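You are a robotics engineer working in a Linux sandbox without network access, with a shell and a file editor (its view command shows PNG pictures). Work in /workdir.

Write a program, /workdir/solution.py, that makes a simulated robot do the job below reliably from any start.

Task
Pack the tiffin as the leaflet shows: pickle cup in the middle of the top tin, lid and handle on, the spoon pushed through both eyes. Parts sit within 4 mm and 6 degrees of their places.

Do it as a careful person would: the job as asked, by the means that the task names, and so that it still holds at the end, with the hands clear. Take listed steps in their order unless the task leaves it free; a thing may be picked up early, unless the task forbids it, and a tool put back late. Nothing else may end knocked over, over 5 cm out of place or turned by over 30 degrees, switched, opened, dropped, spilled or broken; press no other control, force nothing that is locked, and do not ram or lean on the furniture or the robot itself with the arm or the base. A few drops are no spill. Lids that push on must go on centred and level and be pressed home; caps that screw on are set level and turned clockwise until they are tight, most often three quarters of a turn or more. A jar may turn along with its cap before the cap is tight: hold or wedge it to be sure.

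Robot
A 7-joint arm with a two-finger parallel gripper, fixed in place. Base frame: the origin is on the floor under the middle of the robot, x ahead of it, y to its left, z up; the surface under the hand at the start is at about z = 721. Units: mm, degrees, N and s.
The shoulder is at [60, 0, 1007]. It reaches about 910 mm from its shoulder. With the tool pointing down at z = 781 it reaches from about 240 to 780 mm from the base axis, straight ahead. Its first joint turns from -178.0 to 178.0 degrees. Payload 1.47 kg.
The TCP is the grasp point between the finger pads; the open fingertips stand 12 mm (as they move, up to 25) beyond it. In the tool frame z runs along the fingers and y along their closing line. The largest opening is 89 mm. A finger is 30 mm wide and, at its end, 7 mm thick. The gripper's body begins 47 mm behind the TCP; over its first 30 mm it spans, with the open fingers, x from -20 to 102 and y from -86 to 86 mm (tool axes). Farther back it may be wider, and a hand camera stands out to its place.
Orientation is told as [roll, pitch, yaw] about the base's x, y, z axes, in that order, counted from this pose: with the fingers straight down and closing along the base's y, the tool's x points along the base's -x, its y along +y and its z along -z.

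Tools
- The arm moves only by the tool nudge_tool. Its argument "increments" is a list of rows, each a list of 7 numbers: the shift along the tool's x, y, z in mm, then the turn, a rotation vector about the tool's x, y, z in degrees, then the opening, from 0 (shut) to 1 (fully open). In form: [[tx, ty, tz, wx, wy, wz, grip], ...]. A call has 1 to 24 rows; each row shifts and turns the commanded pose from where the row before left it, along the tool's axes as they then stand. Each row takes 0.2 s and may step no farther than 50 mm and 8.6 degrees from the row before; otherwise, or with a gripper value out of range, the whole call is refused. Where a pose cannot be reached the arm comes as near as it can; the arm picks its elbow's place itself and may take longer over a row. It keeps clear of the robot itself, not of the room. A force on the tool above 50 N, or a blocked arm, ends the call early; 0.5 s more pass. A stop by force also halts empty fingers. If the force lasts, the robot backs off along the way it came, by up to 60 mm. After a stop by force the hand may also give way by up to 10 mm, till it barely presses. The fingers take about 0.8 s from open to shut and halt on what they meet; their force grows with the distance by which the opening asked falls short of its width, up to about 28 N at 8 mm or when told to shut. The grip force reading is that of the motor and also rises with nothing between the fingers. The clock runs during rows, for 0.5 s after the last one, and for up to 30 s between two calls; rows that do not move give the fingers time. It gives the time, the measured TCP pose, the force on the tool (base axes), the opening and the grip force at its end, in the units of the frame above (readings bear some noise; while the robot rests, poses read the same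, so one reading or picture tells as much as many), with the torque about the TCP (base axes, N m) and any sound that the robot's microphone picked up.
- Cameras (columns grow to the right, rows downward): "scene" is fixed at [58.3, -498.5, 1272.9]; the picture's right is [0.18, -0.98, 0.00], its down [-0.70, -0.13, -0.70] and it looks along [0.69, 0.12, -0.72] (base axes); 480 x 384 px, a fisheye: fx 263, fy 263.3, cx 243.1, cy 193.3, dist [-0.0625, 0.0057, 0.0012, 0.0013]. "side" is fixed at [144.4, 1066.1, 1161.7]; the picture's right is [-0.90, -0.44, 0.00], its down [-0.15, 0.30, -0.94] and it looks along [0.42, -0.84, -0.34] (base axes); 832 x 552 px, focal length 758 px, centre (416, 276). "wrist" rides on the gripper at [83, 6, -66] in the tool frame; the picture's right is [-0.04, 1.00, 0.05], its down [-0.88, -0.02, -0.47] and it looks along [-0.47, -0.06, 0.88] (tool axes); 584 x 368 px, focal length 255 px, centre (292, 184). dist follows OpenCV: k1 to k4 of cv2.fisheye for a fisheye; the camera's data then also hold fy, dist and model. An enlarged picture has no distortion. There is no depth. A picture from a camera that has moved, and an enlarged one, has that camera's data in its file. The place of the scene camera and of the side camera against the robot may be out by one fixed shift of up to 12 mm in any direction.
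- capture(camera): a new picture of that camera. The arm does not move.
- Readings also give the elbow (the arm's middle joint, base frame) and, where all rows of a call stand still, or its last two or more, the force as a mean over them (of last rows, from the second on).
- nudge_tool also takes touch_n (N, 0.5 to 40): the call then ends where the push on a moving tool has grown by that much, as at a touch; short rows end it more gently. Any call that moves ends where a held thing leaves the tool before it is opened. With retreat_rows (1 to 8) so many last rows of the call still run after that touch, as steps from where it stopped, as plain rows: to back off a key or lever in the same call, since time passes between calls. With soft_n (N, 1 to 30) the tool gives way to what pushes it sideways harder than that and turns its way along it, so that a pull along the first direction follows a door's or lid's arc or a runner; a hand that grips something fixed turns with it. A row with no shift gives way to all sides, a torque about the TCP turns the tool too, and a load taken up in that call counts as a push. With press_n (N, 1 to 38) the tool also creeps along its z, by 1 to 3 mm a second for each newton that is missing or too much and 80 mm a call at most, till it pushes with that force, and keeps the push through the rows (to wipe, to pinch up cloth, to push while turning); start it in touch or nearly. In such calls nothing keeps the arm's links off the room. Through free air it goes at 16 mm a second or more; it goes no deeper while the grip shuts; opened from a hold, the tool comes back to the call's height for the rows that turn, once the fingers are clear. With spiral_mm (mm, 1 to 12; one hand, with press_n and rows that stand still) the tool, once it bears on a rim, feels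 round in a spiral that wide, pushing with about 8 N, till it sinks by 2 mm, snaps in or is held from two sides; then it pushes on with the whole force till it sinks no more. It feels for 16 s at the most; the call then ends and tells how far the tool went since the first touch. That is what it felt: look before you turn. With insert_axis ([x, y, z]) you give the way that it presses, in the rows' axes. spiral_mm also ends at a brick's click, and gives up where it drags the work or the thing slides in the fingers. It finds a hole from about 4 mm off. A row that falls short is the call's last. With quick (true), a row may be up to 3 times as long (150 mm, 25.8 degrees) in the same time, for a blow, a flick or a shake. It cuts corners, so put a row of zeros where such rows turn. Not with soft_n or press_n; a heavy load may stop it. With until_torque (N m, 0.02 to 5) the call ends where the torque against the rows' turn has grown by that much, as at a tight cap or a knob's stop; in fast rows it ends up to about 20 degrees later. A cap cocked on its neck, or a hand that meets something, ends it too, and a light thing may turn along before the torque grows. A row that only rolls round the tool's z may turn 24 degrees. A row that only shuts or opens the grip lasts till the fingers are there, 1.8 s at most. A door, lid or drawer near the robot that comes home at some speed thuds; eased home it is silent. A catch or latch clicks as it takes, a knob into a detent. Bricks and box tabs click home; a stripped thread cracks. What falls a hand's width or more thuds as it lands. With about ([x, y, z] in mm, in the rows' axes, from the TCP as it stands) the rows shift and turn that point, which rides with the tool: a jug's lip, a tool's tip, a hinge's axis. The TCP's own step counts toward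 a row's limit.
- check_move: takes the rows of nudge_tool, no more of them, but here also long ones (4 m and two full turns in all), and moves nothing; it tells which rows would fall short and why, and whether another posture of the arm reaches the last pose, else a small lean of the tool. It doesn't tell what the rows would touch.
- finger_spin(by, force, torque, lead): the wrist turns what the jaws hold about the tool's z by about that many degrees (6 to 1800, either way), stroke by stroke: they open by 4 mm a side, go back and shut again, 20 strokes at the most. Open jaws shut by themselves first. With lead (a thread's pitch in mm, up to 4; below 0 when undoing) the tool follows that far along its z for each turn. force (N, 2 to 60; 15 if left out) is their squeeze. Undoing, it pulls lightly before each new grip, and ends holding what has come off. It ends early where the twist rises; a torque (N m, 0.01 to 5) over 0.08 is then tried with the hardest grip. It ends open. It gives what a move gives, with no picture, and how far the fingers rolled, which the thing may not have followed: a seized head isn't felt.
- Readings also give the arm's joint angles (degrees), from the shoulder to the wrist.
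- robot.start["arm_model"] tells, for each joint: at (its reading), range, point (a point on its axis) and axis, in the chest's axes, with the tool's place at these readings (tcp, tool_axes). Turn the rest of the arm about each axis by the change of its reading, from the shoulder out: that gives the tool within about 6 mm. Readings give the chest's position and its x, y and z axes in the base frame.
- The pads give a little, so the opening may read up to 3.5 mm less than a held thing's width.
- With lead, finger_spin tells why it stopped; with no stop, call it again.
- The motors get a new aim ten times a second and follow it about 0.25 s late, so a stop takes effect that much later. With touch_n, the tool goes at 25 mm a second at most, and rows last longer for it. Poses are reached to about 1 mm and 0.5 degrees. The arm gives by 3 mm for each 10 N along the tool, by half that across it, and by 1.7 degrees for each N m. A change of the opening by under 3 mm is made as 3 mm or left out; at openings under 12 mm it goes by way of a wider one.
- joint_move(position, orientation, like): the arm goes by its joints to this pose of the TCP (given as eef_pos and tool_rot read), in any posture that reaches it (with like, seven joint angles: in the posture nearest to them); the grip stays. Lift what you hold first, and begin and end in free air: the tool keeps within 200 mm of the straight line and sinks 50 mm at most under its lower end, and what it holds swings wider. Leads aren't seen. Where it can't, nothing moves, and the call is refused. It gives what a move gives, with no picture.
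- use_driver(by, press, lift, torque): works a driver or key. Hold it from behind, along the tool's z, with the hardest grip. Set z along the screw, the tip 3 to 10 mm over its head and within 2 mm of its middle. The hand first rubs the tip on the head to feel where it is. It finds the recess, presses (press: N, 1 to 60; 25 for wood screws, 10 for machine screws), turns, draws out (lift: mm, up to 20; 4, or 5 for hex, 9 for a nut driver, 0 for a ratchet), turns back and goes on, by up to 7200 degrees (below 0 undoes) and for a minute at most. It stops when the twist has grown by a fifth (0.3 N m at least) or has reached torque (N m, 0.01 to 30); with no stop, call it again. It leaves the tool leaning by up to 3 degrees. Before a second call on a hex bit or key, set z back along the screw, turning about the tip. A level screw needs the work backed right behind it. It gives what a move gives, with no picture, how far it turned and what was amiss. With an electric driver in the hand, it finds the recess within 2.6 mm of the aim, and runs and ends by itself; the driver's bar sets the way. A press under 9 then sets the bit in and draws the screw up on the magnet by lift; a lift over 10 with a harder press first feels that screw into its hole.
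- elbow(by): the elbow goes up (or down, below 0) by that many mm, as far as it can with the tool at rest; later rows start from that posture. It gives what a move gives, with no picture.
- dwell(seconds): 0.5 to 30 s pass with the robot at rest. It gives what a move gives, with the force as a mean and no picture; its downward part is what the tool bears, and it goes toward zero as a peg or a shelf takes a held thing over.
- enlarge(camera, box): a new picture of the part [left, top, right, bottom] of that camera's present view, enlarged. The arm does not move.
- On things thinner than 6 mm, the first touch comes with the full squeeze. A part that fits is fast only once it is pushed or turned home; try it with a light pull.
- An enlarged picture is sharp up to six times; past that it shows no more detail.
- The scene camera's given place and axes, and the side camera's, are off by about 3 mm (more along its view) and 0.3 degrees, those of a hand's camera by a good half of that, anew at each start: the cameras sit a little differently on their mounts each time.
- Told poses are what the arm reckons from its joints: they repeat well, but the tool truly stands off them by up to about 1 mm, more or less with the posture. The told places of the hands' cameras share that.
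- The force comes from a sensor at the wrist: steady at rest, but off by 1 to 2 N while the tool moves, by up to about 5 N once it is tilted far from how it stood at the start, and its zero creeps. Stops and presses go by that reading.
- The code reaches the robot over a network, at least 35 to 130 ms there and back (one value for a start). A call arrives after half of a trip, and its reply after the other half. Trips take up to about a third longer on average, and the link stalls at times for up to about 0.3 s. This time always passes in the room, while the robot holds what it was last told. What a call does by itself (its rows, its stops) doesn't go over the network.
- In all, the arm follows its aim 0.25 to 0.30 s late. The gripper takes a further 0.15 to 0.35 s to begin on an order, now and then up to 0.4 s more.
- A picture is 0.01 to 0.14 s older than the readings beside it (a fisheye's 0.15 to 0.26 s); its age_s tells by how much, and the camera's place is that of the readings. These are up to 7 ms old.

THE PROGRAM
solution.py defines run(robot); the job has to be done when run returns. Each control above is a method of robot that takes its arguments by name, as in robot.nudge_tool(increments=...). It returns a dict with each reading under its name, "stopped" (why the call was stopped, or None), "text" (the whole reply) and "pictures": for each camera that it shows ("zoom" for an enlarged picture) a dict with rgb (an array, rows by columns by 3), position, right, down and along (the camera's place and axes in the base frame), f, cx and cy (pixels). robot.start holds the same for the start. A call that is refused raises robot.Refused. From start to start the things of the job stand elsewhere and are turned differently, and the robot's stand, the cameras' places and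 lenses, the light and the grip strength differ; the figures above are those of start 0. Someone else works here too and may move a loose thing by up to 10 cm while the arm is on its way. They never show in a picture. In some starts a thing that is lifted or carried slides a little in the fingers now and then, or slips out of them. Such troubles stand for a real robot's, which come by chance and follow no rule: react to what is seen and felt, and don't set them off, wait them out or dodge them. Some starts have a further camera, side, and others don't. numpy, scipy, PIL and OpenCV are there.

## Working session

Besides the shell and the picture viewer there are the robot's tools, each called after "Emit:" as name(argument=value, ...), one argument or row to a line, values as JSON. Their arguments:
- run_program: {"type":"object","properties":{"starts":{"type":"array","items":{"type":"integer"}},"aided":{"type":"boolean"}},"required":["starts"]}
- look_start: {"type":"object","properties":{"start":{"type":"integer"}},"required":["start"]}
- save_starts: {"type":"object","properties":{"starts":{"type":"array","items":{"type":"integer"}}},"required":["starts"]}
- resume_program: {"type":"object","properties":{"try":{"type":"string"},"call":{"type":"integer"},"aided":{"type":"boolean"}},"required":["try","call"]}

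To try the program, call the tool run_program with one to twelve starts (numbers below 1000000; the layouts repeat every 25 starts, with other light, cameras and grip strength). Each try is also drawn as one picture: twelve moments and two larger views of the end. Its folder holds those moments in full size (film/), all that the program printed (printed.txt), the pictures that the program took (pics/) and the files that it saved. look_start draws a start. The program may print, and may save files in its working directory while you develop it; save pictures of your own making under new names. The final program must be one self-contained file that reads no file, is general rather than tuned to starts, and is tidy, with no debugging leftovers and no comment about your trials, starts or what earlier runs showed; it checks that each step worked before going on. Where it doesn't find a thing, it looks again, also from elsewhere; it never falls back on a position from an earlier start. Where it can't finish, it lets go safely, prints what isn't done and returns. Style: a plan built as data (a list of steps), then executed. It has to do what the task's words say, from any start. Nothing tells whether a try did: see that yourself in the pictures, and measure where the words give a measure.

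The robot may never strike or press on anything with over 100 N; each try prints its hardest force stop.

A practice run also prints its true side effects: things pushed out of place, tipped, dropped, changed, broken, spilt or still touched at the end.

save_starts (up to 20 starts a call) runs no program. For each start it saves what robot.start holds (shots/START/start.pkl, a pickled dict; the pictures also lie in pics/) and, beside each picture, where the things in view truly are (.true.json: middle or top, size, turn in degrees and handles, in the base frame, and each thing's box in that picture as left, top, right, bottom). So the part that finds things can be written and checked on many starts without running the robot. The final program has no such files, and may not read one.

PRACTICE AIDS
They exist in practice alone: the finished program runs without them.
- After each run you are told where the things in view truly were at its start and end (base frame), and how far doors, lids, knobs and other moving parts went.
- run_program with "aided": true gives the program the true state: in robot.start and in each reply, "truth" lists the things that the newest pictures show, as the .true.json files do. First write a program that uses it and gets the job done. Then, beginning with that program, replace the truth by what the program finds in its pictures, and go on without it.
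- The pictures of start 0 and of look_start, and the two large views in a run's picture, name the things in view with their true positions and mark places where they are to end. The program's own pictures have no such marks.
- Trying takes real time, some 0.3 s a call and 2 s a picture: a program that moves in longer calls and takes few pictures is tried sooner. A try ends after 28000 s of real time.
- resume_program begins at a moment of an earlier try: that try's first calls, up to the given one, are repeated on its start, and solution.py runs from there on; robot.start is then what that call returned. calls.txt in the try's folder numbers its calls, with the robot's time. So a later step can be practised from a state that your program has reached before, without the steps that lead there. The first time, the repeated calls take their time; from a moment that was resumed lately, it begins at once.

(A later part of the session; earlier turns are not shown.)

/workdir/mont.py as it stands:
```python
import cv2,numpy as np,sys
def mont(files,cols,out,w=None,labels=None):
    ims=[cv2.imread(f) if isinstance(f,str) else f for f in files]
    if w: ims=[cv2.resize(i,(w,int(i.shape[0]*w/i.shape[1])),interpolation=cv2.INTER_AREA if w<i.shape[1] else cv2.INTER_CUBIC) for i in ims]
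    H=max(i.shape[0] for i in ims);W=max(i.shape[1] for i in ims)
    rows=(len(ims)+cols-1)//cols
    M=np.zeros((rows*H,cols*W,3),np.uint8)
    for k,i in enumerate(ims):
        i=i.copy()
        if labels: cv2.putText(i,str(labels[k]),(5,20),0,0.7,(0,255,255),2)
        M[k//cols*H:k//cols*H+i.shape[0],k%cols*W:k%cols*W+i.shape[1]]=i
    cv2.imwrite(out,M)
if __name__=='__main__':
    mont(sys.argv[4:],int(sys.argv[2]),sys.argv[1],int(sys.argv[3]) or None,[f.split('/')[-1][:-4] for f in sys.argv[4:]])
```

```bash
cd /workdir && cat src/g_spoon.py src/h_plan.py
```

```text
    # -------------------------------- the spoon

    def lay_out(self, step):
        """Lift the spoon by its blade and lay it on the bare table, where the fingers can get at its shoulder."""
        world = self.world
        if not world.held:
            middle = [*(MAP_AXIS[cells].mean() for cells in world.area.nonzero()), world.table]
            self.overview = self.overlook(middle, -14) + self.overlook(middle, 14)
            self.pick("spoon", SPOON_LIFTS)
        terrain = Terrain(world.heights())
        self.put_aside(lambda pose: terrain.cost(pose @ SPOON_GRIP.hand(6), SPOON_GRIP.gape))

    def thread(self, step):
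        """Take the spoon by its shoulder and slide it through both eyes, as far as the fingers can go."""
        arm, world = self.arm, self.world
        if world.held:
            ready = self.grip is SPOON_GRIP
        else:
            pose, terrain = world.poses["spoon"], Terrain(world.heights(but="spoon"))
            ready = tilt_of(pose) < 4 and terrain.cost(pose @ SPOON_GRIP.hand(6), SPOON_GRIP.gape) < 2 * CRAMPED
        if not ready:
            self.lay_out(step)
        self.measure_frame(step)
        if not world.held:
            self.pick("spoon", [SPOON_GRIP], half_turns=(0,))
        home = world.poses["frame"] @ self.best_side(step)
        self.convey(home @ shift(-BLADE - 16, 0, 35))
        try:
            self.gauge_tip(home)
            self.slide_in(home)
        except Trouble:
            self.draw_back(home)
            raise
        world.poses["spoon"], world.held = arm.pose @ world.hold, None
        arm.line(shift(z=-1.5) @ arm.aim)
        arm.jaws(40)
        arm.line(shift(*-70 * home[:3, 0]) @ arm.aim, step=10)

    def best_side(self, step):
        """The spoon's place in the frame's axes, from the side on which the hand has more room."""
        world, options = self.world, []
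        terrain = Terrain(world.heights(but="frame"))
        for spin in turns_of("frame"):
            local = spin @ shift(-POST_FACE, 0, step.height)
            hands = [world.poses["frame"] @ local @ shift(x) @ inverse(world.hold) for x in (-BLADE - 16, -70, 0)]
            options.append((max(terrain.cost(hand, SPOON_GRIP.gape) for hand in hands), local))
        log('thread', [round(float(o[0])) if o[0] < 1e9 else -1 for o in options])
        return cheapest(options)[1]

    def draw_back(self, home):
        """Move the held spoon along the line of the eyes till its tip is clear of the frame."""
        way = (inverse(home) @ self.arm.aim @ self.world.hold)[0, 3] + BLADE + 16
        self.arm.line(within_reach(shift(*-way * home[:3, 0]) @ self.arm.aim), step=8)

    def gauge_tip(self, home):
        """Rest the spoon's tip on the nearer post for a moment, to learn how high it is."""
        arm, world = self.arm, self.world
        lever = BLADE - 9
        on_post = home @ shift(-lever, 0, POST_TOP + BLADE_THICKNESS / 2 - EYE_Z)
        self.check_hold()
        short, push = self.advance(on_post, -UP, 0.6, beyond=18, careful=50, stride=1.0)
        if push is None:
            raise Trouble("the spoon's tip does not meet the post")
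        world.hold = world.hold @ turn(y=np.degrees(short / lever))
        arm.line(shift(z=6) @ arm.aim, step=8)
        self.draw_back(home)

    def slide_in(self, home):
        axes = home[:3, [0, 2, 1]].T
        for x, stride in ((-BLADE + 12, 1.5), (-26, 4.0), (-11, 1.5)):
            home = self.ease_in(home @ shift(x), axes, 2, 0.9, beyond=0, careful=200, stride=stride) @ shift(-x)

    def push_home(self, step):
        """Push the spoon by its bowl till its shoulder is seen to lie against the post."""
        arm, world = self.arm, self.world
        for _ in range(3):
            gap = self.shoulder_gap(step)
            if gap < 1.8:
                return
            spoon = upright(world.poses["spoon"])
            hand = spoon @ shift(-HEAD - 7.5, 0, -2) @ SPOON_GRIP.hand(6)
            behind = shift(*-9 * spoon[:3, 0]) @ hand
            self.travel(behind)
            arm.jaws(0)
            if arm.feel(behind, 1.5, careful=12, stride=2) is not None:
                raise Trouble("the fingers do not get down behind the spoon")
            push = arm.feel(shift(*(gap + 2) * spoon[:3, 0]) @ hand, 0.9, careful=200)
            moved = max(0.0, (arm.pose - hand)[:3, 3] @ spoon[:3, 0])
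            log('  push', push, moved, gap)
            world.poses["spoon"] = spoon @ shift(min(gap, moved))
            arm.line(behind, step=10)
        raise Trouble("the spoon does not go home")

    def shoulder_gap(self, step):
        """See that the spoon lies in the line of the eyes; gives the way that it still has to go."""
        world = self.world
        self.rise()
        self.locate_posts(self.from_both_sides("frame"))
        views = self.from_both_sides("spoon")
        pose, share = refit("spoon", SPOON_HEAD, world.poses["spoon"], views, world.solids(self.arm.pose, "spoon"))
        local = inverse(world.poses["frame"]) @ pose
        log_fit('confirm', self, "spoon", pose, share, views, np.r_[local[:3, 3], tilt_of(local)])
        if share < SPOON_HEAD.proof or abs(local[1, 3]) > 4 or abs(local[2, 3] - step.height) > 4:
            raise Trouble("the spoon is not to be seen in the eyes")
        world.poses["spoon"] = pose
        return abs(local[0, 3]) - POST_FACE

    # -------------------------------- when things go wrong

    def recover(self, step):
        """After a trouble: if the held thing has left the fingers, find out where it is."""
        arm, world, name = self.arm, self.world, self.world.held
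        arm.rest(arm.pose)
        if name and abs(arm.opening - self.grip.width) > 2.7:
            log('LOST', name, arm.opening, (arm.pose @ world.hold)[:3, 3])
            world.poses[name], world.held = arm.pose @ world.hold, None
            arm.jaws(self.grip.gape)
            self.seek(name, world.poses[name][:3, 3], step.height)

    def stand_up(self, name="toppled handle"):
        """Right the handle: press on the upper edge of its plate, draw that away from the bar and down."""
        arm, world = self.arm, self.world
        terrain = Terrain(world.heights(but=name))

        def stroke(pose, hand):
            return [shift(*pose[:3, :3] @ point) @ hand for point in RIGHTING_STROKE]

        def best_hand(pose):
            hands = [pose @ shift(0, 2, 30 + fingertip(0)) @ turn(z=angle) @ DOWN for angle in (-90, 90)]
            options = [(max(terrain.cost(way, 0) for way in stroke(pose, hand)), hand) for hand in hands]
            return min(options, key=lambda option: option[0])

        if not world.held and best_hand(world.poses[name])[0] > CRAMPED:
            self.pick(name, TOPPLED_GRIPS)
        if world.held:
            self.put_aside(lambda pose: best_hand(pose)[0])
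        _, hand = cheapest([best_hand(world.poses[name])])
        log('stand up', _)
        self.travel(hand)
        arm.jaws(0)
        if arm.feel(shift(z=-9) @ hand, 7, careful=15) is not None and arm.pose[2, 3] < hand[2, 3] + 5:
            arm.through(stroke(world.poses[name], arm.aim), step=1.5)
        with suppress(Trouble):
            self.seek(name, hand[:3, 3])
        if name in world.poses:
            raise Trouble("the handle does not stand up")

    def withdraw(self, step):
        """Put down whatever is still held and take the hand well clear."""
        if self.world.held:
            self.put_aside()
        self.rise(room=80)


# ---------------------------------------------------------------- the plan


@dataclass(frozen=True)
class Step:
    text: str
    skill: object
    thing: str = ""
    height: float = 0.0     # where the thing's origin ends, over the table
    slack: float = 1.8      # how far above that it may come to bear
    lean: float = 45.0      # how far the hand may lean as it seats the thing
    press: bool = False


PLAN = [
    Step("find the parts", Packer.survey),
    Step("measure the frame", Packer.measure_frame),
    Step("green tin into the frame", Packer.stack, "green tin", 4),
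    Step("red tin onto the green one", Packer.stack, "red tin", 46),
    Step("blue tin onto the red one", Packer.stack, "blue tin", 88),
    Step("pickle cup into the middle of the blue tin", Packer.stack, "cup", 100, slack=4, lean=10),
    Step("lid on, pressed home", Packer.stack, "lid", 130, slack=4.5, press=True),
    Step("handle over both posts", Packer.stack, "handle", 157, slack=6),
    Step("spoon off its rest", Packer.lay_out, "spoon"),
    Step("spoon through both eyes", Packer.thread, "spoon", EYE_Z + BLADE_THICKNESS / 2),
    Step("spoon pushed home", Packer.push_home, "spoon", EYE_Z - 1),
]
LAST_STEP = Step("hand clear", Packer.withdraw)
ATTEMPTS = 8


def carry_out(packer, step, refusal):
    """Try a step till it has worked. False if it does not."""
    for attempt in range(ATTEMPTS):
        try:
            log('STEP', step.text)
            packer.recover(step)
            step.skill(packer, step)
            return True
        except (Trouble, refusal) as trouble:
            log('TROUBLE', trouble)
            print(f"{step.text}, attempt {attempt + 1}: {trouble}")
    return False


def run(robot):
    packer, to_do = Packer(robot), list(PLAN)
    while to_do and carry_out(packer, to_do[0], robot.Refused):
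        to_do.pop(0)
    if not carry_out(packer, LAST_STEP, robot.Refused):
        to_do.append(LAST_STEP)
    print("Not done: " + "; ".join(step.text for step in to_do) if to_do else "The tiffin is packed.")
```

```bash
cd /workdir && cat src/c_shapes.py src/e_world.py; cat dev/log.py; cat lg sm
```

```text
# ---------------------------------------------------------------- shapes
# A solid is a convex body, as rows of planes (normal, offset). Edges are rows of (point, tangent,
# sign, bulge, wall). With sign 1 the side to the tangent's left, as it is seen, is the brighter
# one; with sign 0 either may be. The outline of a rod is seen by bulge to the right of its axis.
# An edge with a wall lies that far down one that faces to the tangent's right (below 0: left).


def box(xs, ys, zs):
    low, high = np.array([sorted(xs), sorted(ys), sorted(zs)]).T
    return np.c_[np.vstack([np.eye(3), -np.eye(3)]), np.r_[high, -low]]


def drum(radius, bottom, top):
    sides = [[*toward(angle), radius] for angle in range(0, 360, 18)]
    return np.array(sides + [[0, 0, 1, top], [0, 0, -1, -bottom]])


def path(corners, sign=0, gap=2.0):
    edges = []
    for a, b in zip(np.array(corners[:-1], float), np.array(corners[1:], float)):
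        count = max(1, round(length(b - a) / gap))
        edges += [[*(a + (b - a) * (k + 0.5) / count), *unit(b - a), sign, 0, 0] for k in range(count)]
    return np.array(edges)


def outline(corners, z, sign=0, gap=2.0):
    return path([(x, y, z) for x, y in corners + corners[:1]], sign, gap)


def oblong(xs, ys, z, sign=0, gap=2.0):
    (x0, x1), (y0, y1) = sorted(xs), sorted(ys)
    return outline([(x0, y0), (x1, y0), (x1, y1), (x0, y1)], z, sign, gap)


def oval(x, along, across, z, sign, angles):
    c, s = np.cos(np.radians(angles)), np.sin(np.radians(angles))
    tangents = unit(np.c_[-along * s, across * c, 0 * c])
    return np.c_[x + along * c, across * s, z + 0 * c, tangents, sign + 0 * c, 0 * c, 0 * c]


def ring(radius, z, sign, wall=0.0):
    edges = oval(0, radius, radius, z, sign, np.arange(0, 360, 4 if radius > 30 else 8))
    edges[:, 8] = wall
    return edges


def rod(axis, radius):
    """Both outlines of a round rod that runs along the given edges."""
    return np.vstack([np.c_[axis[:, :6], side * (axis[:, 6:] + [0, radius, 0])] for side in (1, -1)])


@dataclass(eq=False)
class Shape:
    edges: np.ndarray
    solids: list
    levels: tuple           # heights over the table at which its flat outline is looked for
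    flat: np.ndarray        # the edges of that outline
    period: float = 0.0     # the turn after which it looks the same; 0 if it is round
    proof: float = 0.55     # the share of its edges that must be matched to take it as seen

    @property
    def top(self):
        return max(solid[solid[:, 2].argmax(), 3] for solid in self.solids)


TIN_RADIUS, TIN_WALL, TIN_HEIGHT = 50.0, 3.0, 48.0
POST_X, POST_TOP, EYE_Z = 53.5, 176.0, 164.5     # the frame's two posts stand on its x axis
POST_FACE = POST_X + 1.5
BAR_Z = 50.0                                     # the handle's bar, over its plate
HEAD, BLADE, BLADE_THICKNESS = 57.5, 126.5, 2.5  # the spoon: bowl and shoulder, then the blade


def tin_shape():
    rim = np.vstack([ring(TIN_RADIUS, 47.2, 1), ring(TIN_RADIUS - TIN_WALL, 46.8, -1)])
    paint = [ring(TIN_RADIUS, 44.9, 1, 2.2), ring(TIN_RADIUS - TIN_WALL, 44.8, -1, -2.2)]
    return Shape(np.vstack([rim, *paint]), [drum(TIN_RADIUS - 0.8, 0, 44.7)], (47,), rim)


def cup_shape():
    rim = np.vstack([ring(20, 25.3, 1), ring(17.7, 25.3, -1)])
    return Shape(rim, [drum(19.7, 0, 25)], (25.3,), rim)


def lid_shape():
    edge = ring(50, 8, 1)
    return Shape(np.vstack([edge, ring(13, 26.5, -1)]), [drum(49, 0, 7.5), drum(12.5, 6, 26)], (8,), edge)


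def frame_shape():
    foot = ring(51, 8, 1)
    edges, solids = [foot], [drum(50, 0, 7.5)]
    for side in (-1, 1):
        faces = side * (POST_X - 1.5), side * (POST_X + 1.5)
        for x in faces:
            edges += [path([(x, y, 10), (x, y, 150)], gap=5) for y in (-9, 9)]
            edges.append(path([(x, -9, 150), (x, -9, 170), (x, -4, POST_TOP), (x, 4, POST_TOP),
                               (x, 9, 170), (x, 9, 150)], gap=1.2))
            edges.append(path([(x, -5.3, 161), (x, -5.3, 168), (x, 5.3, 168), (x, 5.3, 161),
                               (x, -5.3, 161)], gap=1.5))
        edges += [path([(x, y, POST_TOP) for x in faces], gap=1) for y in (-4, 4)]
        taper = [[0, y * 0.768, 0.64, 115.7] for y in (-1, 1)]
        solids += [box(faces, (-9, 9), (0, 161)), np.vstack([box(faces, (-9, 9), (168, POST_TOP)), taper]),
                   box(faces, (-9, -5.3), (160, 169)), box(faces, (5.3, 9), (160, 169))]
    return Shape(np.vstack(edges), solids, (8,), foot, 180, 0.45)


def handle_shape():
    slots = [oblong((side * 50.5, side * 56.5), (-10.3, 10.3), 4, -1, 1.3) for side in (-1, 1)]
    plate = np.vstack([oblong((-62.5, 62.5), (-15, 15), 4, 1)] + slots)
    bar = drum(8, -45, 45)[:, [2, 1, 0, 3]]
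    bar[:, 3] += BAR_Z * bar[:, 2]
    return Shape(plate, [box((-62.5, 62.5), (-15, 15), (0, 3.9)), bar], (4,), plate, 180, 0.66)


def toppled_shape():
    """The handle on its side: the plate's upper edge, the upper wires and, toward y, the bar."""
    lie = shift(0, -1.3, 15.5) @ turn(x=-99)
    strip = path([(-62.5, -15, 0), (62.5, -15, 0), (62.5, -15, 4), (-62.5, -15, 4), (-62.5, -15, 0)], 1)
    wires = [rod(path([(x, -10, 6), (x, -10, 26), (x, -3, 42)], 1), 1.7) for x in (-38.5, 38.5)]
    edges = np.vstack([strip, *wires, rod(path([(-42, 0, BAR_Z), (42, 0, BAR_Z)], -1), 7.5)])
    edges[:, :3], edges[:, 3:6] = carry(lie, edges[:, :3]), edges[:, 3:6] @ lie[:3, :3].T
    solids = [box((-62, 62), (1, 4), (0, 29)), box((-44, 44), (43, 53), (0, 12))]
    return Shape(edges, solids, (28,), edges[edges[:, 2] > 15], 360, 0.66)


def spoon_shape():
    """Origin: on the top face, where the blade leaves the shoulder; x runs to the tip."""
    half = [(-22, 7.2), (0, 7.2), (0, 3.4), (BLADE - 7, 3.4), (BLADE, 1.4)]
    stem = path([(x, -y, 0) for x, y in half] + [(x, y, 0) for x, y in half[::-1]], 1)
    edges = np.vstack([stem, oval(-39.5, 18, 12.5, 0, 1, np.arange(30, 331, 6))])
    solids = [box((0, BLADE), (-3.4, 3.4), (-2.4, -0.1)), box((-HEAD, 0), (-12.5, 12.5), (-5, -0.1))]
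    return Shape(edges, solids, (7, 20), edges, 360, 0.76)


TINS = ("green tin", "red tin", "blue tin")
SHAPES = {**dict.fromkeys(TINS, tin_shape()), "lid": lid_shape(), "frame": frame_shape(), "cup": cup_shape(),
          "handle": handle_shape(), "toppled handle": toppled_shape(), "spoon": spoon_shape()}
PARTS = (*TINS, "lid", "frame", "cup", "handle", "spoon")
POSTS = SHAPES["frame"].edges[len(SHAPES["frame"].flat):]
SPOON_HEAD = replace(SHAPES["spoon"], edges=SHAPES["spoon"].edges[SHAPES["spoon"].edges[:, 0] < 1], proof=0.45)


def fingertip(opening):
    """How far the fingertips stand beyond the TCP: the fingers swing on links as they open."""
    return float(np.interp(opening, [0, 15, 30, 45, 60, 75, 89], [24.5, 25.2, 24.9, 23.5, 21.1, 17.3, 12.1]))


def finger_boxes(opening):
    tip, pad, boxes = fingertip(opening), opening / 2, []
    for side in (-1, 1):
        boxes += [((-15, 15), (side * pad, side * (pad + 7)), (tip - 45, tip)),
                  ((-11, 11), (side * pad, side * (pad + 14)), (tip - 45, tip - 6)),
                  ((-16, 16), (side * pad / 2, side * (pad + 24)), (-47, tip - 42)),
                  ((-8, 8), (side * pad, side * (pad * 0.7 + 56)), (-75, tip - 56))]
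    return boxes


BODY_BOXES = [((-30, 34), (-62, 62), (-90, -46)), ((-38, 38), (-60, 60), (-250, -90)),
              ((-56, -30), (-20, 20), (-128, -86)),     # the box on the back
              ((30, 90), (-16, 16), (-138, -88)),       # the camera's bracket
              ((68, 124), (-28, 28), (-112, -64))]      # the camera


@lru_cache(None)
def hand_points(opening):
    """Points that fill the hand, in the tool's axes."""
    return np.array([point for xs, ys, zs in finger_boxes(opening) + BODY_BOXES
                     for point in product(np.linspace(*xs, int(np.ptp(xs) / 8) + 2),
                                          np.linspace(*ys, int(np.ptp(ys) / 8) + 2), np.linspace(*zs, 3))])


def placed(solids, pose):
    normals = [solid[:, :3] @ pose[:3, :3].T for solid in solids]
    return [np.c_[n, solid[:, 3] + n @ pose[:3, 3]] for n, solid in zip(normals, solids)]


def hidden(points, eye, solids):
    """Which points have a solid between them and the eye."""
    covered = np.zeros(len(points), bool)
    for solid in solids:
        room = solid[:, 3] - 0.05 - points @ solid[:, :3].T
        rate = (eye - points) @ solid[:, :3].T + 1e-9
        enter = np.where(rate < 0, room / rate, 0).max(1)
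        leave = np.where(rate > 0, room / rate, 1).min(1)
        covered |= enter < leave
    return covered


# ---------------------------------------------------------------- the table and what is on it

LEAFLET_WIDTH, LEAFLET_HEIGHT = 420.0, 265.0
CELL, MAP_HALF = 2.5, 1100.0
MAP_AXIS = np.arange(-MAP_HALF, MAP_HALF, CELL) + CELL / 2


def cells_of(points):
    return tuple(np.clip((points[..., k] + MAP_HALF) / CELL, 0, len(MAP_AXIS) - 1).astype(int) for k in (0, 1))


def widened(grid, margin):
    return cv2.dilate(grid, cv2.getStructuringElement(cv2.MORPH_ELLIPSE, (2 * round(margin / CELL) + 1,) * 2))


def solid_heights(things):
    """A map of the tops of things, given as (shape, pose); 0 where there is none."""
    heights = np.zeros((len(MAP_AXIS),) * 2, np.float32)
    for shape, pose in things:
        rows, columns = (slice(max(0, cell - 56), cell + 56) for cell in cells_of(pose[:3, 3]))
        x, y = MAP_AXIS[rows, None, None], MAP_AXIS[None, columns, None]
        for solid in placed(shape.solids, pose):
            tops = (solid[:, 3] + CELL / 2 - x * solid[:, 0] - y * solid[:, 1]) / np.maximum(solid[:, 2], 1e-4)
            heights[rows, columns] = np.maximum(heights[rows, columns], tops[..., solid[:, 2] > -0.01].min(2))
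    return heights


def spanned(grid):
    """A map that is 1 on and between the cells that are set."""
    hull = cv2.convexHull(cv2.findNonZero(grid))
    return cv2.fillConvexPoly(np.zeros_like(grid), hull, 1)


def draw_leaflet(heights, points, table):
    """Redraw the largest steep, flat face among the points as the clean plane that it is."""
    rows = np.c_[points[:, :2], np.ones(len(points))]

    def plane_through(chosen):
        return np.linalg.lstsq(rows[chosen], points[chosen, 2], rcond=None)[0]

    def lying_on(plane):
        return (abs(rows @ plane - points[:, 2]) < 12) & (1 < length(plane[:2]) < 3)

    triples = np.random.default_rng(0).integers(max(1, len(points)), size=(min(600, len(points)), 3))
    chosen = max((lying_on(plane_through(triple)) for triple in triples), key=np.sum, default=np.zeros(0))
    if chosen.sum() < 150:
        return
    plane = plane_through(lying_on(plane_through(chosen)))
    along = unit(np.array([-plane[1], plane[0]]))
    places = np.sort(points[lying_on(plane), :2] @ along)
    ends = max(np.split(places, np.flatnonzero(places[8:] - places[:-8] > 30) + 4), key=len)[[0, -1]]
    x, y = np.meshgrid(MAP_AXIS, MAP_AXIS, indexing="ij")
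    rise = plane[0] * x + plane[1] * y + plane[2] - table
    half = max(np.ptp(ends) / 2, LEAFLET_WIDTH - np.ptp(ends) / 2)
    zone = (abs(x * along[0] + y * along[1] - ends.mean()) < half) & (rise > -110) & (rise < 330)
    heights[zone] = ((table + np.minimum(rise, LEAFLET_HEIGHT) + 8) * (rise > 0))[zone]


def clutter_heights(clouds, table, known):
    """A map of the tall things that point clouds show round the known ones, whose steel mirrors false points."""
    levels = table + np.arange(50, 331, 10)
    sides = np.arange(-MAP_HALF, MAP_HALF + 1, 4 * CELL)
    counts = [np.histogramdd(cloud, [sides, sides, levels])[0] for cloud in clouds]
    votes = sum(ndimage.maximum_filter(count, 3) >= 3 for count in counts)
    filled = (sum(counts) >= 4) & (votes >= 2) | (sum(counts) >= 15) & (levels[1:] > table + 200)
    heights = np.kron((filled * levels[1:]).max(2), np.ones((4, 4))).astype(np.float32)
    points = np.vstack(clouds)[::10]
    draw_leaflet(heights, points[points[:, 2] > levels[0]], table)
    heights[widened(known, 22) > 0] = 0
    patches = ndimage.label(widened(heights, 5))[0]
    outside = (heights > 0) & (widened(spanned(known), 30) == 0)
    return heights * (np.bincount(patches.ravel(), outside.ravel())[patches] * CELL ** 2 > 550)


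class Terrain:
    """Judges how well the hand keeps clear of a map of heights."""

    def __init__(self, heights):
        self.layers = [(widened(heights, margin) + margin, weight) for margin, weight in ((3, 30), (10, 4), (25, 0.7))]

    def cost(self, hand, opening):
        effort = strain(hand)
        if effort == np.inf:
            return effort
        points = np.vstack([carry(hand, hand_points(opening)), forearm_points(hand)])
        cells = cells_of(points)
        return effort + sum(weight * np.log1p((points[:, 2] < layer[cells]).sum()) for layer, weight in self.layers)

    def lift(self, points):
        """How far points have to rise to be well clear."""
        return max(0.0, float((self.layers[-1][0][cells_of(points)] - points[:, 2]).max()))


class World:
    """Where things are believed to be."""

    def __init__(self):
        self.table = 725.0                  # only a first guess, till the survey measures it
        self.poses = {}                     # the frame and all loose things
        self.packed = {}                    # for what is in the frame, its pose in the frame's axes
        self.held, self.hold = None, None   # what is in the hand, and its pose in the tool's axes
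        self.clutter = solid_heights([])
        self.area = solid_heights([])       # a stretch that is known to be table

    @property
    def top(self):
        """The uppermost of the wide, round things in the frame."""
        return (["frame"] + [name for name in self.packed if name in (*TINS, "lid")])[-1]

    def in_frame(self, name):
        return length((self.poses[name] - self.poses["frame"])[:2, 3]) < 35

    def shape(self, name):
        """A thing's shape; the frame's takes in what has been packed."""
        frame = SHAPES["frame"]
        if name != "frame" or not self.packed:
            return SHAPES[name]
        rim = SHAPES[self.top].flat + np.pad(self.packed[self.top][:3, 3], (0, 6))
        solids = [solid for other, pose in self.packed.items() for solid in placed(SHAPES[other].solids, pose)]
        return Shape(np.vstack([rim, POSTS]), frame.solids + solids, (rim[0, 2],), rim, frame.period, frame.proof)

    def solids(self, hand, but):
        """What may hide the named thing."""
        poses = {**self.poses, self.held: hand @ self.hold} if self.held else self.poses
        shape = SHAPES.get if but == "cup" else self.shape      # the tins are open to a look at the cup
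        return [solid for name, pose in poses.items() if name != but for solid in placed(shape(name).solids, pose)]

    def route(self, start, end, radius):
        """Three points of a way for a load that is short and leads over bare table as far as it can."""
        risk = 1 + 4 * widened(np.uint8(self.heights() > 0), radius) + 4 * (self.area == 0)

        def cost(corners):
            return sum(length((b - a)[:2]) * risk[cells_of(np.linspace(a, b, 30))].mean()
                       for a, b in zip(corners, corners[1:]))

        bends = [(start + end) / 2 + (x, y, 0) for x, y in product(range(-160, 161, 20), repeat=2)]
        return min((np.array([start, bend, end]) for bend in bends), key=cost)

    def heights(self, but=None, hollow=False):
        """A map of all that stands about; with hollow, of the frame without its tins."""
        things = [(SHAPES[name] if hollow else self.shape(name), upright(pose))
                  for name, pose in self.poses.items() if name not in (but, self.held)]
        return np.maximum(self.clutter, solid_heights(things))




import pickle, time, traceback
np.set_printoptions(precision=2,suppress=True,linewidth=200)
NAME={'green tin':'green tiffin tin','red tin':'red tiffin tin','blue tin':'blue tiffin tin','lid':'tiffin lid','frame':'tiffin frame','cup':'pickle cup','handle':'tiffin handle','spoon':'locking spoon','toppled handle':'tiffin handle'}
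TR={}; ST=dict(calls=0,t=0,n=0); LOG=open('log.txt','w'); FITS=open('fits.pkl','wb')
def log(*a):
    if a[0]=='STEP' and 'P' in ST:
        P=ST['P']; pickle.dump(({k:(v.astype(np.float16) if k in('clutter','area') else v) for k,v in vars(P.world).items() if k not in('clutter','area')},P.camera.correction,P.grip and vars(P.grip)),open(f"state{ST['calls']}.pkl",'wb'))
    print(f"[{ST['calls']} {ST['t']:.0f}s]",*[round(float(v),2) if isinstance(v,(float,np.floating)) else v for v in a],file=LOG,flush=True)
def true_pose(n):
    t=TR[NAME[n]]
    if n=='spoon': return shift(*t['centre'])@turn(z=t['yaw']+180)@turn(y=-t['tilt'])@shift(-34.5,0,2.6)
    return shift(*t['centre'])@shift(z=-t['size'][2]/2)@turn(z=t['yaw'])
def err(n,p):
    if NAME[n] not in TR: return ''
    q=true_pose(n); return f"err {(p-q)[:3,3].round(1)} {wrap(heading(p[:3,0])-heading(q[:3,0]),SHAPES[n].period or .001):.1f} tilt {TR[NAME[n]]['tilt']}"
def log_world(P):
    ST['P']=P; np.savez_compressed('maps.npz',clutter=P.world.clutter,area=P.world.area)
    for n,p in P.world.poses.items(): log('  found',n,p[:3,3],err(n,p))
    h=P.world.heights()[400:840,280:840]; im=cv2.applyColorMap(((h-P.world.table)/300*255).clip(0,255).astype(np.uint8),cv2.COLORMAP_TURBO); im[h==0]=0; cv2.imwrite('map.png',im[::-1,::-1])
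def log_busy(b): cv2.imwrite('busy.png',(b[400:840,280:840][::-1,::-1]*200).clip(0,255).astype(np.uint8))
def log_fit(tag,P,n,pose,share,views,d):
    ims=[]
    for v in views:
        im=v.rgb[...,::-1].copy(); pr=Probe(P.world.shape(n),inverse(v.pose)@pose,v,1.0,P.world.solids(v.hand,n))
        if len(pr.points):
            for p,h in zip(pr.pixels,pr.hits(GLARE)): cv2.circle(im,tuple(int(x) for x in np.rint(p*16)),18,(0,255,0) if h>.5 else (255,0,255),-1,cv2.LINE_AA,4)
        ims.append(im)
    f=''
    if ims:
        while len(ims)>3 and len(ims)%3: ims.append(ims[0]*0)
        H=max(i.shape[0] for i in ims); W=max(i.shape[1] for i in ims); ims=[cv2.copyMakeBorder(i,0,H-i.shape[0],0,W-i.shape[1],0) for i in ims]
        ST['n']+=1; f=f"f{ST['n']:02d}.jpg"; cv2.imwrite(f,np.vstack([np.hstack(ims[k:k+3]) for k in range(0,len(ims),3)]))
    log(tag,n,share,d,err(n,pose),f)
    if views: pickle.dump(dict(tag=tag.strip(),name=n,pose=pose,share=share,f=f,truth=TR.get(NAME[n]),grip=P.grip and P.grip.point,solids=P.world.solids(views[-1].hand,n),views=[{**{k:x for k,x in vars(v).items() if k not in('rgb','tones')},'jpg':cv2.imencode('.jpg',v.rgb,[1,97,7,0x111111])[1]} for v in views]),FITS); FITS.flush()
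class Spy:
    def __init__(s,r): s.r=r; s.start=r.start; s.Refused=r.Refused
    def __getattr__(s,k):
        def call(**kw):
            ST['calls']+=1; r=getattr(s.r,k)(**kw); ST['t']=r.get('time',ST['t']); TR.update({t['name']:t for t in r.get('truth',[])})
            for l in r['text'].split('\n'):
                if 'sound' in l or 'heard' in l: log('SOUND',l)
            if 'out of reach' in r['text']: log('REACH',r['text'][:600].replace('\n',' | '),r.get('joint angles'))
            return r
        return call
_run=run
def run(robot):
    t0=time.process_time()
    try: _run(Spy(robot))
    except Exception: log('CRASH',traceback.format_exc()); print('CRASH')
    pickle.dump(TR,open('TR.pkl','wb'))
    log('END cpu',time.process_time()-t0)
#!/bin/sh
# usage: lg rundir from to
sed -n "/STEP $2/,/STEP ${3:-zzz}/p" /workdir/runs/$1*/log.txt | grep -v -E "stride|joints|glance|search|travel lift 0|seating|top is|advance None${4:+|$4}" | cut -c1-150 | sed 's/  */ /g'
#!/bin/sh
for d in /workdir/runs/$1*; do echo "== $(basename $d)"; grep -E "TROUB|REACH|SLID|SOUND|put aside [^s]|LOST|SOUGHT|CRASH|Error|pick.*cost ([2-9][0-9]|[0-9]{3})\.${2:+|$2}" $d/log.txt | cut -c1-140 | sed 's/  */ /g' | head -${3:-14}; echo "contacts: $(grep -c 'advance \[' $d/log.txt)"; done
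```

```bash
cd /workdir && grep -n "STEP\|TROUBLE" runs/030_start17/log.txt | tail -30 | cut -c1-160; ls runs/030_start17 | tr '\n' ' ' | cut -c1-900
```

```text
273:[421 551s] STEP lid on, pressed home
347:[518 684s] STEP handle over both posts
368:[544 723s] TROUBLE stopped in row 7: the held thing left the tool; the commanded pose is now the measured one
369:[544 723s] STEP handle over both posts
391:[557 734s] TROUBLE found the toppled handle instead of the handle
392:[557 734s] STEP handle over both posts
467:[653 880s] STEP spoon off its rest
483:[693 927s] TROUBLE the fingers did not close on the spoon
484:[693 927s] STEP spoon off its rest
516:[756 998s] TROUBLE the fingers did not close on the spoon
517:[756 998s] STEP spoon off its rest
534:[797 1049s] TROUBLE the fingers do not get down beside the spoon
535:[797 1049s] STEP spoon off its rest
571:[860 1143s] STEP spoon through both eyes
685:[1039 1362s] TROUBLE the spoon does not go into its place
686:[1039 1362s] STEP spoon through both eyes
755:[1133 1482s] TROUBLE stopped in row 3: the held thing left the tool; the commanded pose is now the measured one
756:[1133 1482s] STEP spoon through both eyes
848:[1213 1567s] TROUBLE the spoon is not to be seen
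849:[1213 1567s] STEP spoon through both eyes
884:[1250 1610s] TROUBLE the spoon is not to be seen
885:[1250 1610s] STEP spoon through both eyes
921:[1289 1655s] TROUBLE the spoon is not to be seen
922:[1289 1655s] STEP spoon through both eyes
957:[1326 1697s] TROUBLE the spoon is not to be seen
958:[1326 1697s] STEP spoon through both eyes
993:[1363 1738s] TROUBLE the spoon is not to be seen
994:[1363 1738s] STEP spoon through both eyes
1029:[1400 1781s] TROUBLE the spoon is not to be seen
1030:[1400 1781s] STEP hand clear
TR.pkl busy.png calls.txt f01.jpg f02.jpg f03.jpg f04.jpg f05.jpg f06.jpg f07.jpg f08.jpg f09.jpg f10.jpg f11.jpg f12.jpg f13.jpg f14.jpg f15.jpg f16.jpg f17.jpg f18.jpg f19.jpg f20.jpg f21.jpg f22.jpg f23.jpg f24.jpg f25.jpg f26.jpg f27.jpg f28.jpg f29.jpg f30.jpg f31.jpg f32.jpg f33.jpg f34.jpg f35.jpg f36.jpg f37.jpg f38.jpg f39.jpg f40.jpg f41.jpg f42.jpg f43.jpg f44.jpg f45.jpg f46.jpg f47.jpg f48.jpg f49.jpg f50.jpg f51.jpg f52.jpg f53.jpg f54.jpg f55.jpg f56.jpg f57.jpg f58.jpg f59.jpg f60.jpg f61.jpg f62.jpg f63.jpg f64.jpg f65.jpg f66.jpg f67.jpg f68.jpg f69.jpg f70.jpg f71.jpg f72.jpg f73.jpg f74.jpg f75.jpg f76.jpg f77.jpg f78.jpg f79.jpg f80.jpg f81.jpg f82.jpg f83.jpg f84.jpg film film.png fits.pkl log.txt map.png maps.npz pics printed.txt solution.py state1039.pkl state1133.pkl state1213.pkl state1250.pkl state1289.pkl state1326.pkl state1363.pkl state1400.pkl state178.pkl 
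```

```bash
cd /workdir && sed -n '467,640p' runs/030_start17/log.txt | grep -v "joints\|glance\|travel lift 0\|search" | cut -c1-150 | sed 's/  */ /g' | awk '/stride/{n++; if(n%1==0) last=$0; next} {if(last!="") print last; last=""; print}'
```

```text
[653 880s] STEP spoon off its rest
[665 888s] pick spoon cost 2.62 (50, 0, 0) [ 23.63 363.02 742.01 -51.71 -0.35 0.04] 287.78
[678 900s] track spoon 0.99 [ 0.01 -0.25 0.37 0.4 -0.26 0.16] err [-0.4 -1.5 0.2] -0.5 tilt 0 f51.jpg
[684 914s] track spoon 0.99 [-0.28 0.24 0. 0. -0. -0.02] err [-0.7 -1.8 0.2] -0.5 tilt 0 f52.jpg
[690 923s] stride 4.4 [ 0.69 -0.57 1.39] [-0.67 -0.3 4.67]
[691 924s] take: short by 5.89
[692 926s] take: opening 0.0 22.4
[693 927s] TROUBLE the fingers did not close on the spoon
[693 927s] STEP spoon off its rest
[705 939s] pick spoon cost 2.78 (24, 0, 0) [ 20.21 347.38 742.63 -55.27 0.09 0.21] 272.8
[718 950s] track spoon 0.58 [ 1.23 4.92 -8.91 0.13 12.78 -1.76] err [ 1.8 -1.3 -8.7] -2.2 tilt 0 f53.jpg
[728 956s] SOUGHT spoon [374.21 100.21 728.08] err [ 0.6 -0.3 2.5] 0.2 tilt 0
[728 956s] pick spoon cost 3.49 (24, 0, 0) [ 21.18 343.23 744.12 -55.01 -1.53 1. ] 272.0
[741 970s] track spoon 1.0 [-0.71 0.03 -1.48 0.36 -1.87 -0.31] err [ 0.3 -1. 1. ] -0.1 tilt 0 f54.jpg
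[747 984s] track spoon 0.98 [ 0.61 -0.01 0. 0. 0. -0. ] err [ 0.5 -0.5 1. ] -0.1 tilt 0 f55.jpg
[753 993s] stride 4.4 [0.11 0.09 0.54] [-0.39 -0.15 1.9 ]
[754 994s] take: short by 5.34
[755 996s] take: opening 0.0 22.0
[756 998s] TROUBLE the fingers did not close on the spoon
[756 998s] STEP spoon off its rest
[768 1010s] pick spoon cost 4.57 (76, 0, 0) [ 27.57 375.41 743.5 -48.31 0.23 0.19] 300.66
[781 1021s] track spoon 0.99 [-0.52 -0.5 -0.09 0.19 0.19 -2.42] err [ 0. -0.4 0.9] -0.5 tilt 0 f56.jpg
[787 1035s] track spoon 1.0 [-0.26 0.01 0. 0. 0. 0.1 ] err [-0.1 -0.6 0.9] -0.4 tilt 0 f57.jpg
[796 1048s] stride 8.18 [0.61 0.4 1.17] [-0.74 -0.44 2.65]
[797 1049s] take: short by 9.36
[797 1049s] TROUBLE the fingers do not get down beside the spoon
[797 1049s] STEP spoon off its rest
[809 1061s] pick spoon cost 6.59 (100, 0, 0) [ 29.64 394.51 743.08 -43.91 0.23 0.44] 320.84
[822 1072s] track spoon 0.99 [-0.05 0.83 -0.53 0.1 0.14 1.15] err [-0.5 -1.3 0.4] -0.3 tilt 0 f58.jpg
[828 1087s] track spoon 0.99 [ 0.04 0.07 0. -0. -0. 0.05] err [-0.5 -1.2 0.4] -0.2 tilt 0 f59.jpg
[838 1102s] stride 0.0 [-0.03 0.04 0.37] [-0.05 -0.4 0.98]
[838 1102s] take: short by 0.37
[839 1104s] take: opening 6.7 27.6
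[840 1105s] put aside spoon 21.85 [526.25 -21.25 722.47] 6
[840 1105s] convey [ 0. 25.57 218.11] [ 0. 0. 37. 91. 92. 92. 92.]
[857 1139s] stride 10.6 [0.43 0.11 1.51] [-1.7 -0.09 4.53]
[857 1139s] advance [-1.7 -0.09 4.53] [0.43 0.11 5.11]
[860 1143s] STEP spoon through both eyes
[872 1158s] track frame 0.87 [ 0.03 0.14 -0.11 0. 0. 0.02] err [-0.5 -0.3 1. ] -0.4 tilt 0 f60.jpg
[872 1158s] posts frame 0.87 [0.01 0. 0.08 0. 0. 0.01] err [-0.5 -0.3 1.1] -0.3 tilt 0 
[872 1158s] pick spoon cost 1.76 (-7, 0, 0) [ -3.23 459.02 742.28 -33.23 2.58 -3.93] 367.17
[885 1169s] track spoon 1.0 [ 0.66 -0.75 -0.19 -0.03 -0.39 0.12] err [ 0.1 -1.3 2.3] 0.1 tilt 1 f61.jpg
[891 1184s] track spoon 1.0 [-0.47 0.17 0. -0. -0. 0.1 ] err [-0.4 -1.4 2.3] 0.2 tilt 1 f62.jpg
[900 1196s] stride 0.8 [1.05 0.05 0.77] [-0.23 0.19 2.17]
[901 1198s] take: short by 1.67
[902 1200s] take: opening 15.2 28.0
[905 1201s] hold2 spoon 1.0 [ 0.46 -0.88 0. -0. 0. 0.16] err [-0.6 -0.6 1.7] 0.4 tilt 1 f63.jpg
[905 1201s] thread [-1, 3]
[905 1201s] convey [ 0. 136.3 272.6] [ 0. 0. 0. 0. 96. 96. 171. 171.]
[909 1212s] hold2 spoon 0.93 [ 0.38 0.24 -0. 0. -0. -0.37] err [-0.5 0.6 1.6] -0.6 tilt 1 f64.jpg
[934 1249s] stride 17.25 [-0.29 0.4 0.27] [ 0.21 -0.16 0.78]
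[934 1249s] advance [ 0.21 -0.16 0.78] [-0.29 0.4 -0.48]
[945 1265s] stride 17.59 [-0.89 0.32 0.23] [-1.86 0.93 0.26]
[945 1265s] advance [-1.86 0.93 0.26] [-17.27 6.72 0.23]
[948 1266s] hold2 spoon 0.87 [-2.41 0.08 0. -0. -0. -0.04] err [-2.9 0.8 4.5] -0.6 tilt 2 f65.jpg
[954 1274s] stride 18.94 [-1.54 0.78 -0.17] [-2.87 0.82 0.7 ]
[954 1274s] advance [-2.87 0.82 0.7 ] [-19.19 7.68 -0.17]
[957 1276s] hold2 spoon 0.88 [ 0.29 0.16 0. -0. -0. -0.08] err [-2.5 1.2 3.9] -0.7 tilt 2 f66.jpg
[962 1283s] stride 19.87 [-0.44 0.3 -0.07] [-1.79 0.87 0.46]
[962 1283s] advance [-1.79 0.87 0.46] [-18.95 7.54 -0.07]
[965 1284s] hold2 spoon 0.89 [-0.02 -0.02 -0. -0. -0. 0.1 ] err [-2.5 1.5 3.7] -0.6 tilt 2 f67.jpg
```

```bash
cd /workdir && d=runs/030_start17; python3 mont.py v/a.jpg 2 800 $d/f52.jpg $d/f55.jpg $d/f64.jpg $d/f65.jpg; sed -n '571,650p' $d/log.txt | grep "^\[9[1-4]" | cut -c1-90 | sed 's/  */ /g' | tail -22
```

```text
[923 1233s] stride 28.25 [-0.49 0.2 -0.23] [ 0.05 0.06 -0.18]
[924 1234s] stride 27.25 [-0.49 0.1 -0.43] [-0.02 0.07 -0.18]
[925 1236s] stride 26.25 [ 0.01 -0.4 -0.53] [ 0.06 0. -0.02]
[926 1237s] stride 25.25 [ 0.11 -0.6 -0.63] [ 0.11 0.06 -0.08]
[927 1239s] stride 24.25 [-0.49 0.5 0.17] [ 0.11 -0.01 -0.04]
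[928 1240s] stride 23.25 [ 0.01 -0.4 0.17] [ 0.15 0.11 -0.1 ]
[929 1242s] stride 22.25 [ 0.01 -0.5 0.07] [ 0.11 0.06 -0.05]
[930 1243s] stride 21.25 [-0.49 0.3 -0.03] [ 0.1 0.05 -0.06]
[931 1244s] stride 20.25 [-0.49 0.4 -0.03] [ 0.03 0.07 -0.04]
[932 1246s] stride 19.25 [ 0.01 -0.5 -0.03] [ 0.01 0.01 -0.09]
[933 1247s] stride 18.25 [ 0.01 -0.4 -0.03] [0.03 0.07 0.01]
[934 1249s] stride 17.25 [-0.29 0.4 0.27] [ 0.21 -0.16 0.78]
[934 1249s] advance [ 0.21 -0.16 0.78] [-0.29 0.4 -0.48]
[939 1256s] stride 26.59 [-0.5 0.35 -0.27] [-0.03 0.01 0. ]
[940 1257s] stride 25.09 [-0.3 0.59 -0.57] [ 0.01 -0.01 -0.02]
[941 1259s] stride 23.59 [ 0.1 -0.06 0.13] [ 0.08 -0.03 -0.11]
[942 1260s] stride 22.09 [ 0.31 -0.02 0.13] [ 0.07 0.01 -0.23]
[943 1262s] stride 20.59 [-0.49 -0.17 0.13] [ 0. 0.06 -0.2 ]
[944 1263s] stride 19.09 [-0.09 0.28 0.33] [ 0.03 -0.1 -0.13]
[945 1265s] stride 17.59 [-0.89 0.32 0.23] [-1.86 0.93 0.26]
[945 1265s] advance [-1.86 0.93 0.26] [-17.27 6.72 0.23]
[948 1266s] hold2 spoon 0.87 [-2.41 0.08 0. -0. -0. -0.04] err [-2.9 0.8 4.5] 
```

View /workdir/v/a.jpg

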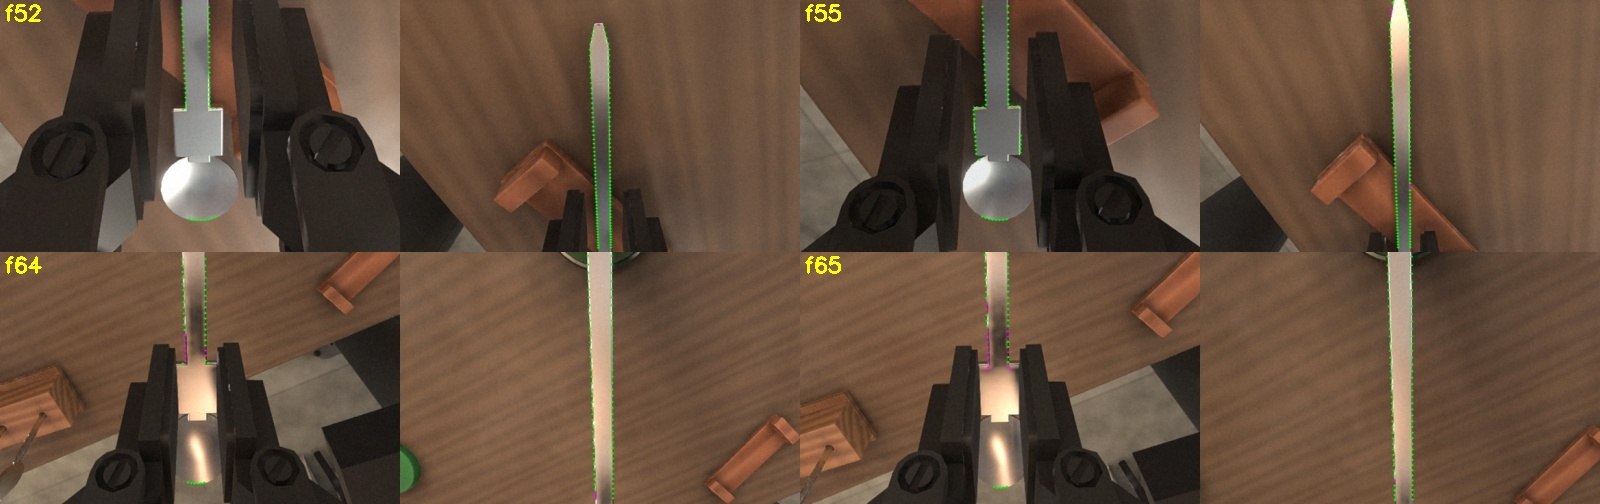

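```bash
cd /workdir && d=runs/030_start17; sed -n '640,760p' $d/log.txt | grep -v "joints\|glance\|travel lift 0\|search\|stride" | cut -c1-130 | sed 's/  */ /g' | tail -42
```

```text
[970 1291s] advance [-1.71 1.05 0.2 ] [-19.25 7.11 -0.22]
[973 1292s] hold2 spoon 0.92 [-0.12 0.14 0. 0. 0. -0. ] err [-2.2 0.5 4.1] -0.5 tilt 2 f68.jpg
[978 1299s] advance [-1.49 0.32 0.22] [-19.36 7.3 -0.02]
[981 1300s] hold2 spoon 0.9 [ 0.04 -0.01 0. 0. 0. -0.04] err [-2.1 1.2 3.8] -0.6 tilt 2 f69.jpg
[986 1308s] advance [-2.22 0.78 0.41] [-19.07 7.46 -0.42]
[989 1309s] hold2 spoon 0.9 [ 0.11 -0.1 0. -0. 0. -0.01] err [-2.1 0.8 4.2] -0.6 tilt 2 f70.jpg
[994 1316s] advance [-1.47 0.37 0.2 ] [-18.86 7.55 0.38]
[997 1317s] hold2 spoon 0.89 [ 0.21 -0.32 0. -0. -0. 0.02] err [-1.7 1.3 3.7] -0.7 tilt 2 f71.jpg
[1002 1324s] advance [-1.81 0.85 -0.02] [-18.75 6.86 0.53]
[1005 1325s] hold2 spoon 0.89 [ 0.08 0.5 0. -0. 0. 0. ] err [-2.2 1.3 3.8] -0.7 tilt 2 f72.jpg
[1010 1332s] advance [-1.51 0.45 0.57] [-18.69 7.3 -0.57]
[1013 1334s] hold2 spoon 0.89 [-0.39 -0.5 0. 0. 0. 0.02] err [-1.9 1.5 3.8] -0.6 tilt 2 f73.jpg
[1018 1341s] advance [-0.81 0.38 0.1 ] [-18.96 7.68 -0.24]
[1021 1342s] hold2 spoon 0.89 [ 0.43 0.21 0. -0. 0. -0.08] err [-2.1 0.9 4.4] -0.7 tilt 2 f74.jpg
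[1026 1349s] advance [-1.41 0.69 0.29] [-18.61 7.41 -0.27]
[1029 1350s] hold2 spoon 0.9 [-0.13 0.05 0. -0. 0. 0.11] err [-2.4 1.1 4.5] -0.6 tilt 2 f75.jpg
[1035 1359s] advance [-3.78 0.94 0.79] [-18.62 7.52 -0.17]
[1038 1360s] hold2 spoon 0.87 [-2.64 0.27 0. 0. 0. -0.08] err [-3.8 2.5 10.2] -0.7 tilt 6 f76.jpg
[1039 1362s] TROUBLE the spoon does not go into its place
[1039 1362s] STEP spoon through both eyes
[1051 1373s] track frame 0.86 [-0.3 0.05 -0.18 0. 0. -0.01] err [-0.2 -0.4 0.9] -0.4 tilt 0 f77.jpg
[1051 1373s] posts frame 0.87 [ 0.01 -0.01 0.09 0. 0. -0. ] err [-0.2 -0.4 1. ] -0.4 tilt 0 
[1051 1373s] thread [-1, 2]
[1051 1373s] convey [ 0. 134.89 244.93] [176. 177. 177. 177. 177.]
[1054 1379s] hold2 spoon 0.88 [-1.97 -0.06 0. -0. 0. 0.04] err [-5.9 2.7 14.9] -0.4 tilt 9 f78.jpg
[1060 1389s] advance [ 0.05 -0.13 0.62] [ 0.54 0.01 18.97]
[1081 1420s] advance None [0.25 0.45 0.48]
[1105 1454s] advance [-0.34 0.48 0.88] [-0.58 0.08 0.78]
[1108 1458s] advance [-2.7 -0.08 1.93] [-14.35 5.84 0.78]
[1111 1459s] hold2 spoon 0.36 [-1.45 -0.07 -0. -0. -0. 0.81] err [-8.3 3.2 4.7] 0.3 tilt 3 f79.jpg
[1111 1459s] SLID spoon 0.77 [ 2.7 -0.1 -13.5 1.07 0.6 0.81] err [-4.5 1.7 -8.8] 0.3 tilt 3 f80.jpg
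[1114 1464s] advance [-0.89 0.07 1.03] [-13.52 5.91 -0.71]
[1117 1465s] hold2 spoon 0.78 [ 1.43 -0.36 0. -0. -0. 0.05] err [-2.6 0.6 -0.6] 0.3 tilt 4 f81.jpg
[1120 1470s] advance [-0.94 0.14 0.98] [-14.54 5.87 -0.38]
[1123 1471s] hold2 spoon 0.69 [-0.15 0.17 0. -0. -0. 0.22] err [-2.7 0.5 0.7] 0.5 tilt 5 f82.jpg
[1123 1471s] SLID spoon 0.87 [ -4.35 0.1 -10.32 -1.14 -10.95 -0.15] err [-6.6 2. -9.6] 0.3 tilt 5 f83.jpg
[1126 1476s] advance [-0.67 0.19 1.12] [-29.13 11.71 0.36]
[1129 1477s] hold2 spoon 0.52 [-0.48 0.02 0. -0. 0. -0.73] err [-9.5 3.7 -4. ] 0.0 tilt 10 f84.jpg
[1133 1482s] TROUBLE stopped in row 3: the held thing left the tool; the commanded pose is now the measured one
[1133 1482s] STEP spoon through both eyes
[1134 1483s] LOST spoon 0.0 [537.2 237.86 887.88]
```

```bash
cd /workdir && for d in runs/0[12]*_start* runs/030*; do if grep -q "STEP spoon pushed" $d/log.txt 2>/dev/null; then echo "$(basename $d): $(sed -n '/STEP spoon through/,/STEP spoon pushed/p' $d/log.txt | grep -E 'advance|hold2|short by' | sed -E 's/^\[[0-9]+ [0-9]+s\] +//; s/hold2 spoon ([0-9.]+) \[ *([-0-9.]+).*tilt ([0-9]+).*/H\2,t\3/; s/advance None.*/ok/; s/advance \[.*\] \[.* ([-0-9.]+) *\]/C\1/; s/take: short by /s/' | tr '\n' ' ')"; fi; done | cut -c1-170
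```

```text
021_start5: s4.52 s2.0 H0.06,t1 ok H-0.17,t1 C-2.68 ok ok ok 
021_start6: s1.33 H-0.08,t1 ok H-2.58,t4 C7.66 ok ok ok 
025_start10: s2.01 H-0.01,t1 H-0.24,t0 C-1.22 ok ok ok 
025_start11: s1.2 H0.13,t1 H0.32,t0 C0.65 ok ok ok 
025_start13: s1.47 H0.04,t1 H-0.06,t0 C-0.4 ok ok ok 
025_start14: s1.35 H0.32,t1 H-0.41,t0 C-1.13 ok ok ok 
030_start16: s1.43 H-0.18,t1 H0.15,t1 C0.43 ok ok ok 
030_start18: s1.59 H0.27,t1 H0.13,t1 C-0.29 ok ok ok 
030_start19: s1.26 H-0.02,t1 H-0.51,t0 C0.38 ok ok ok 
```

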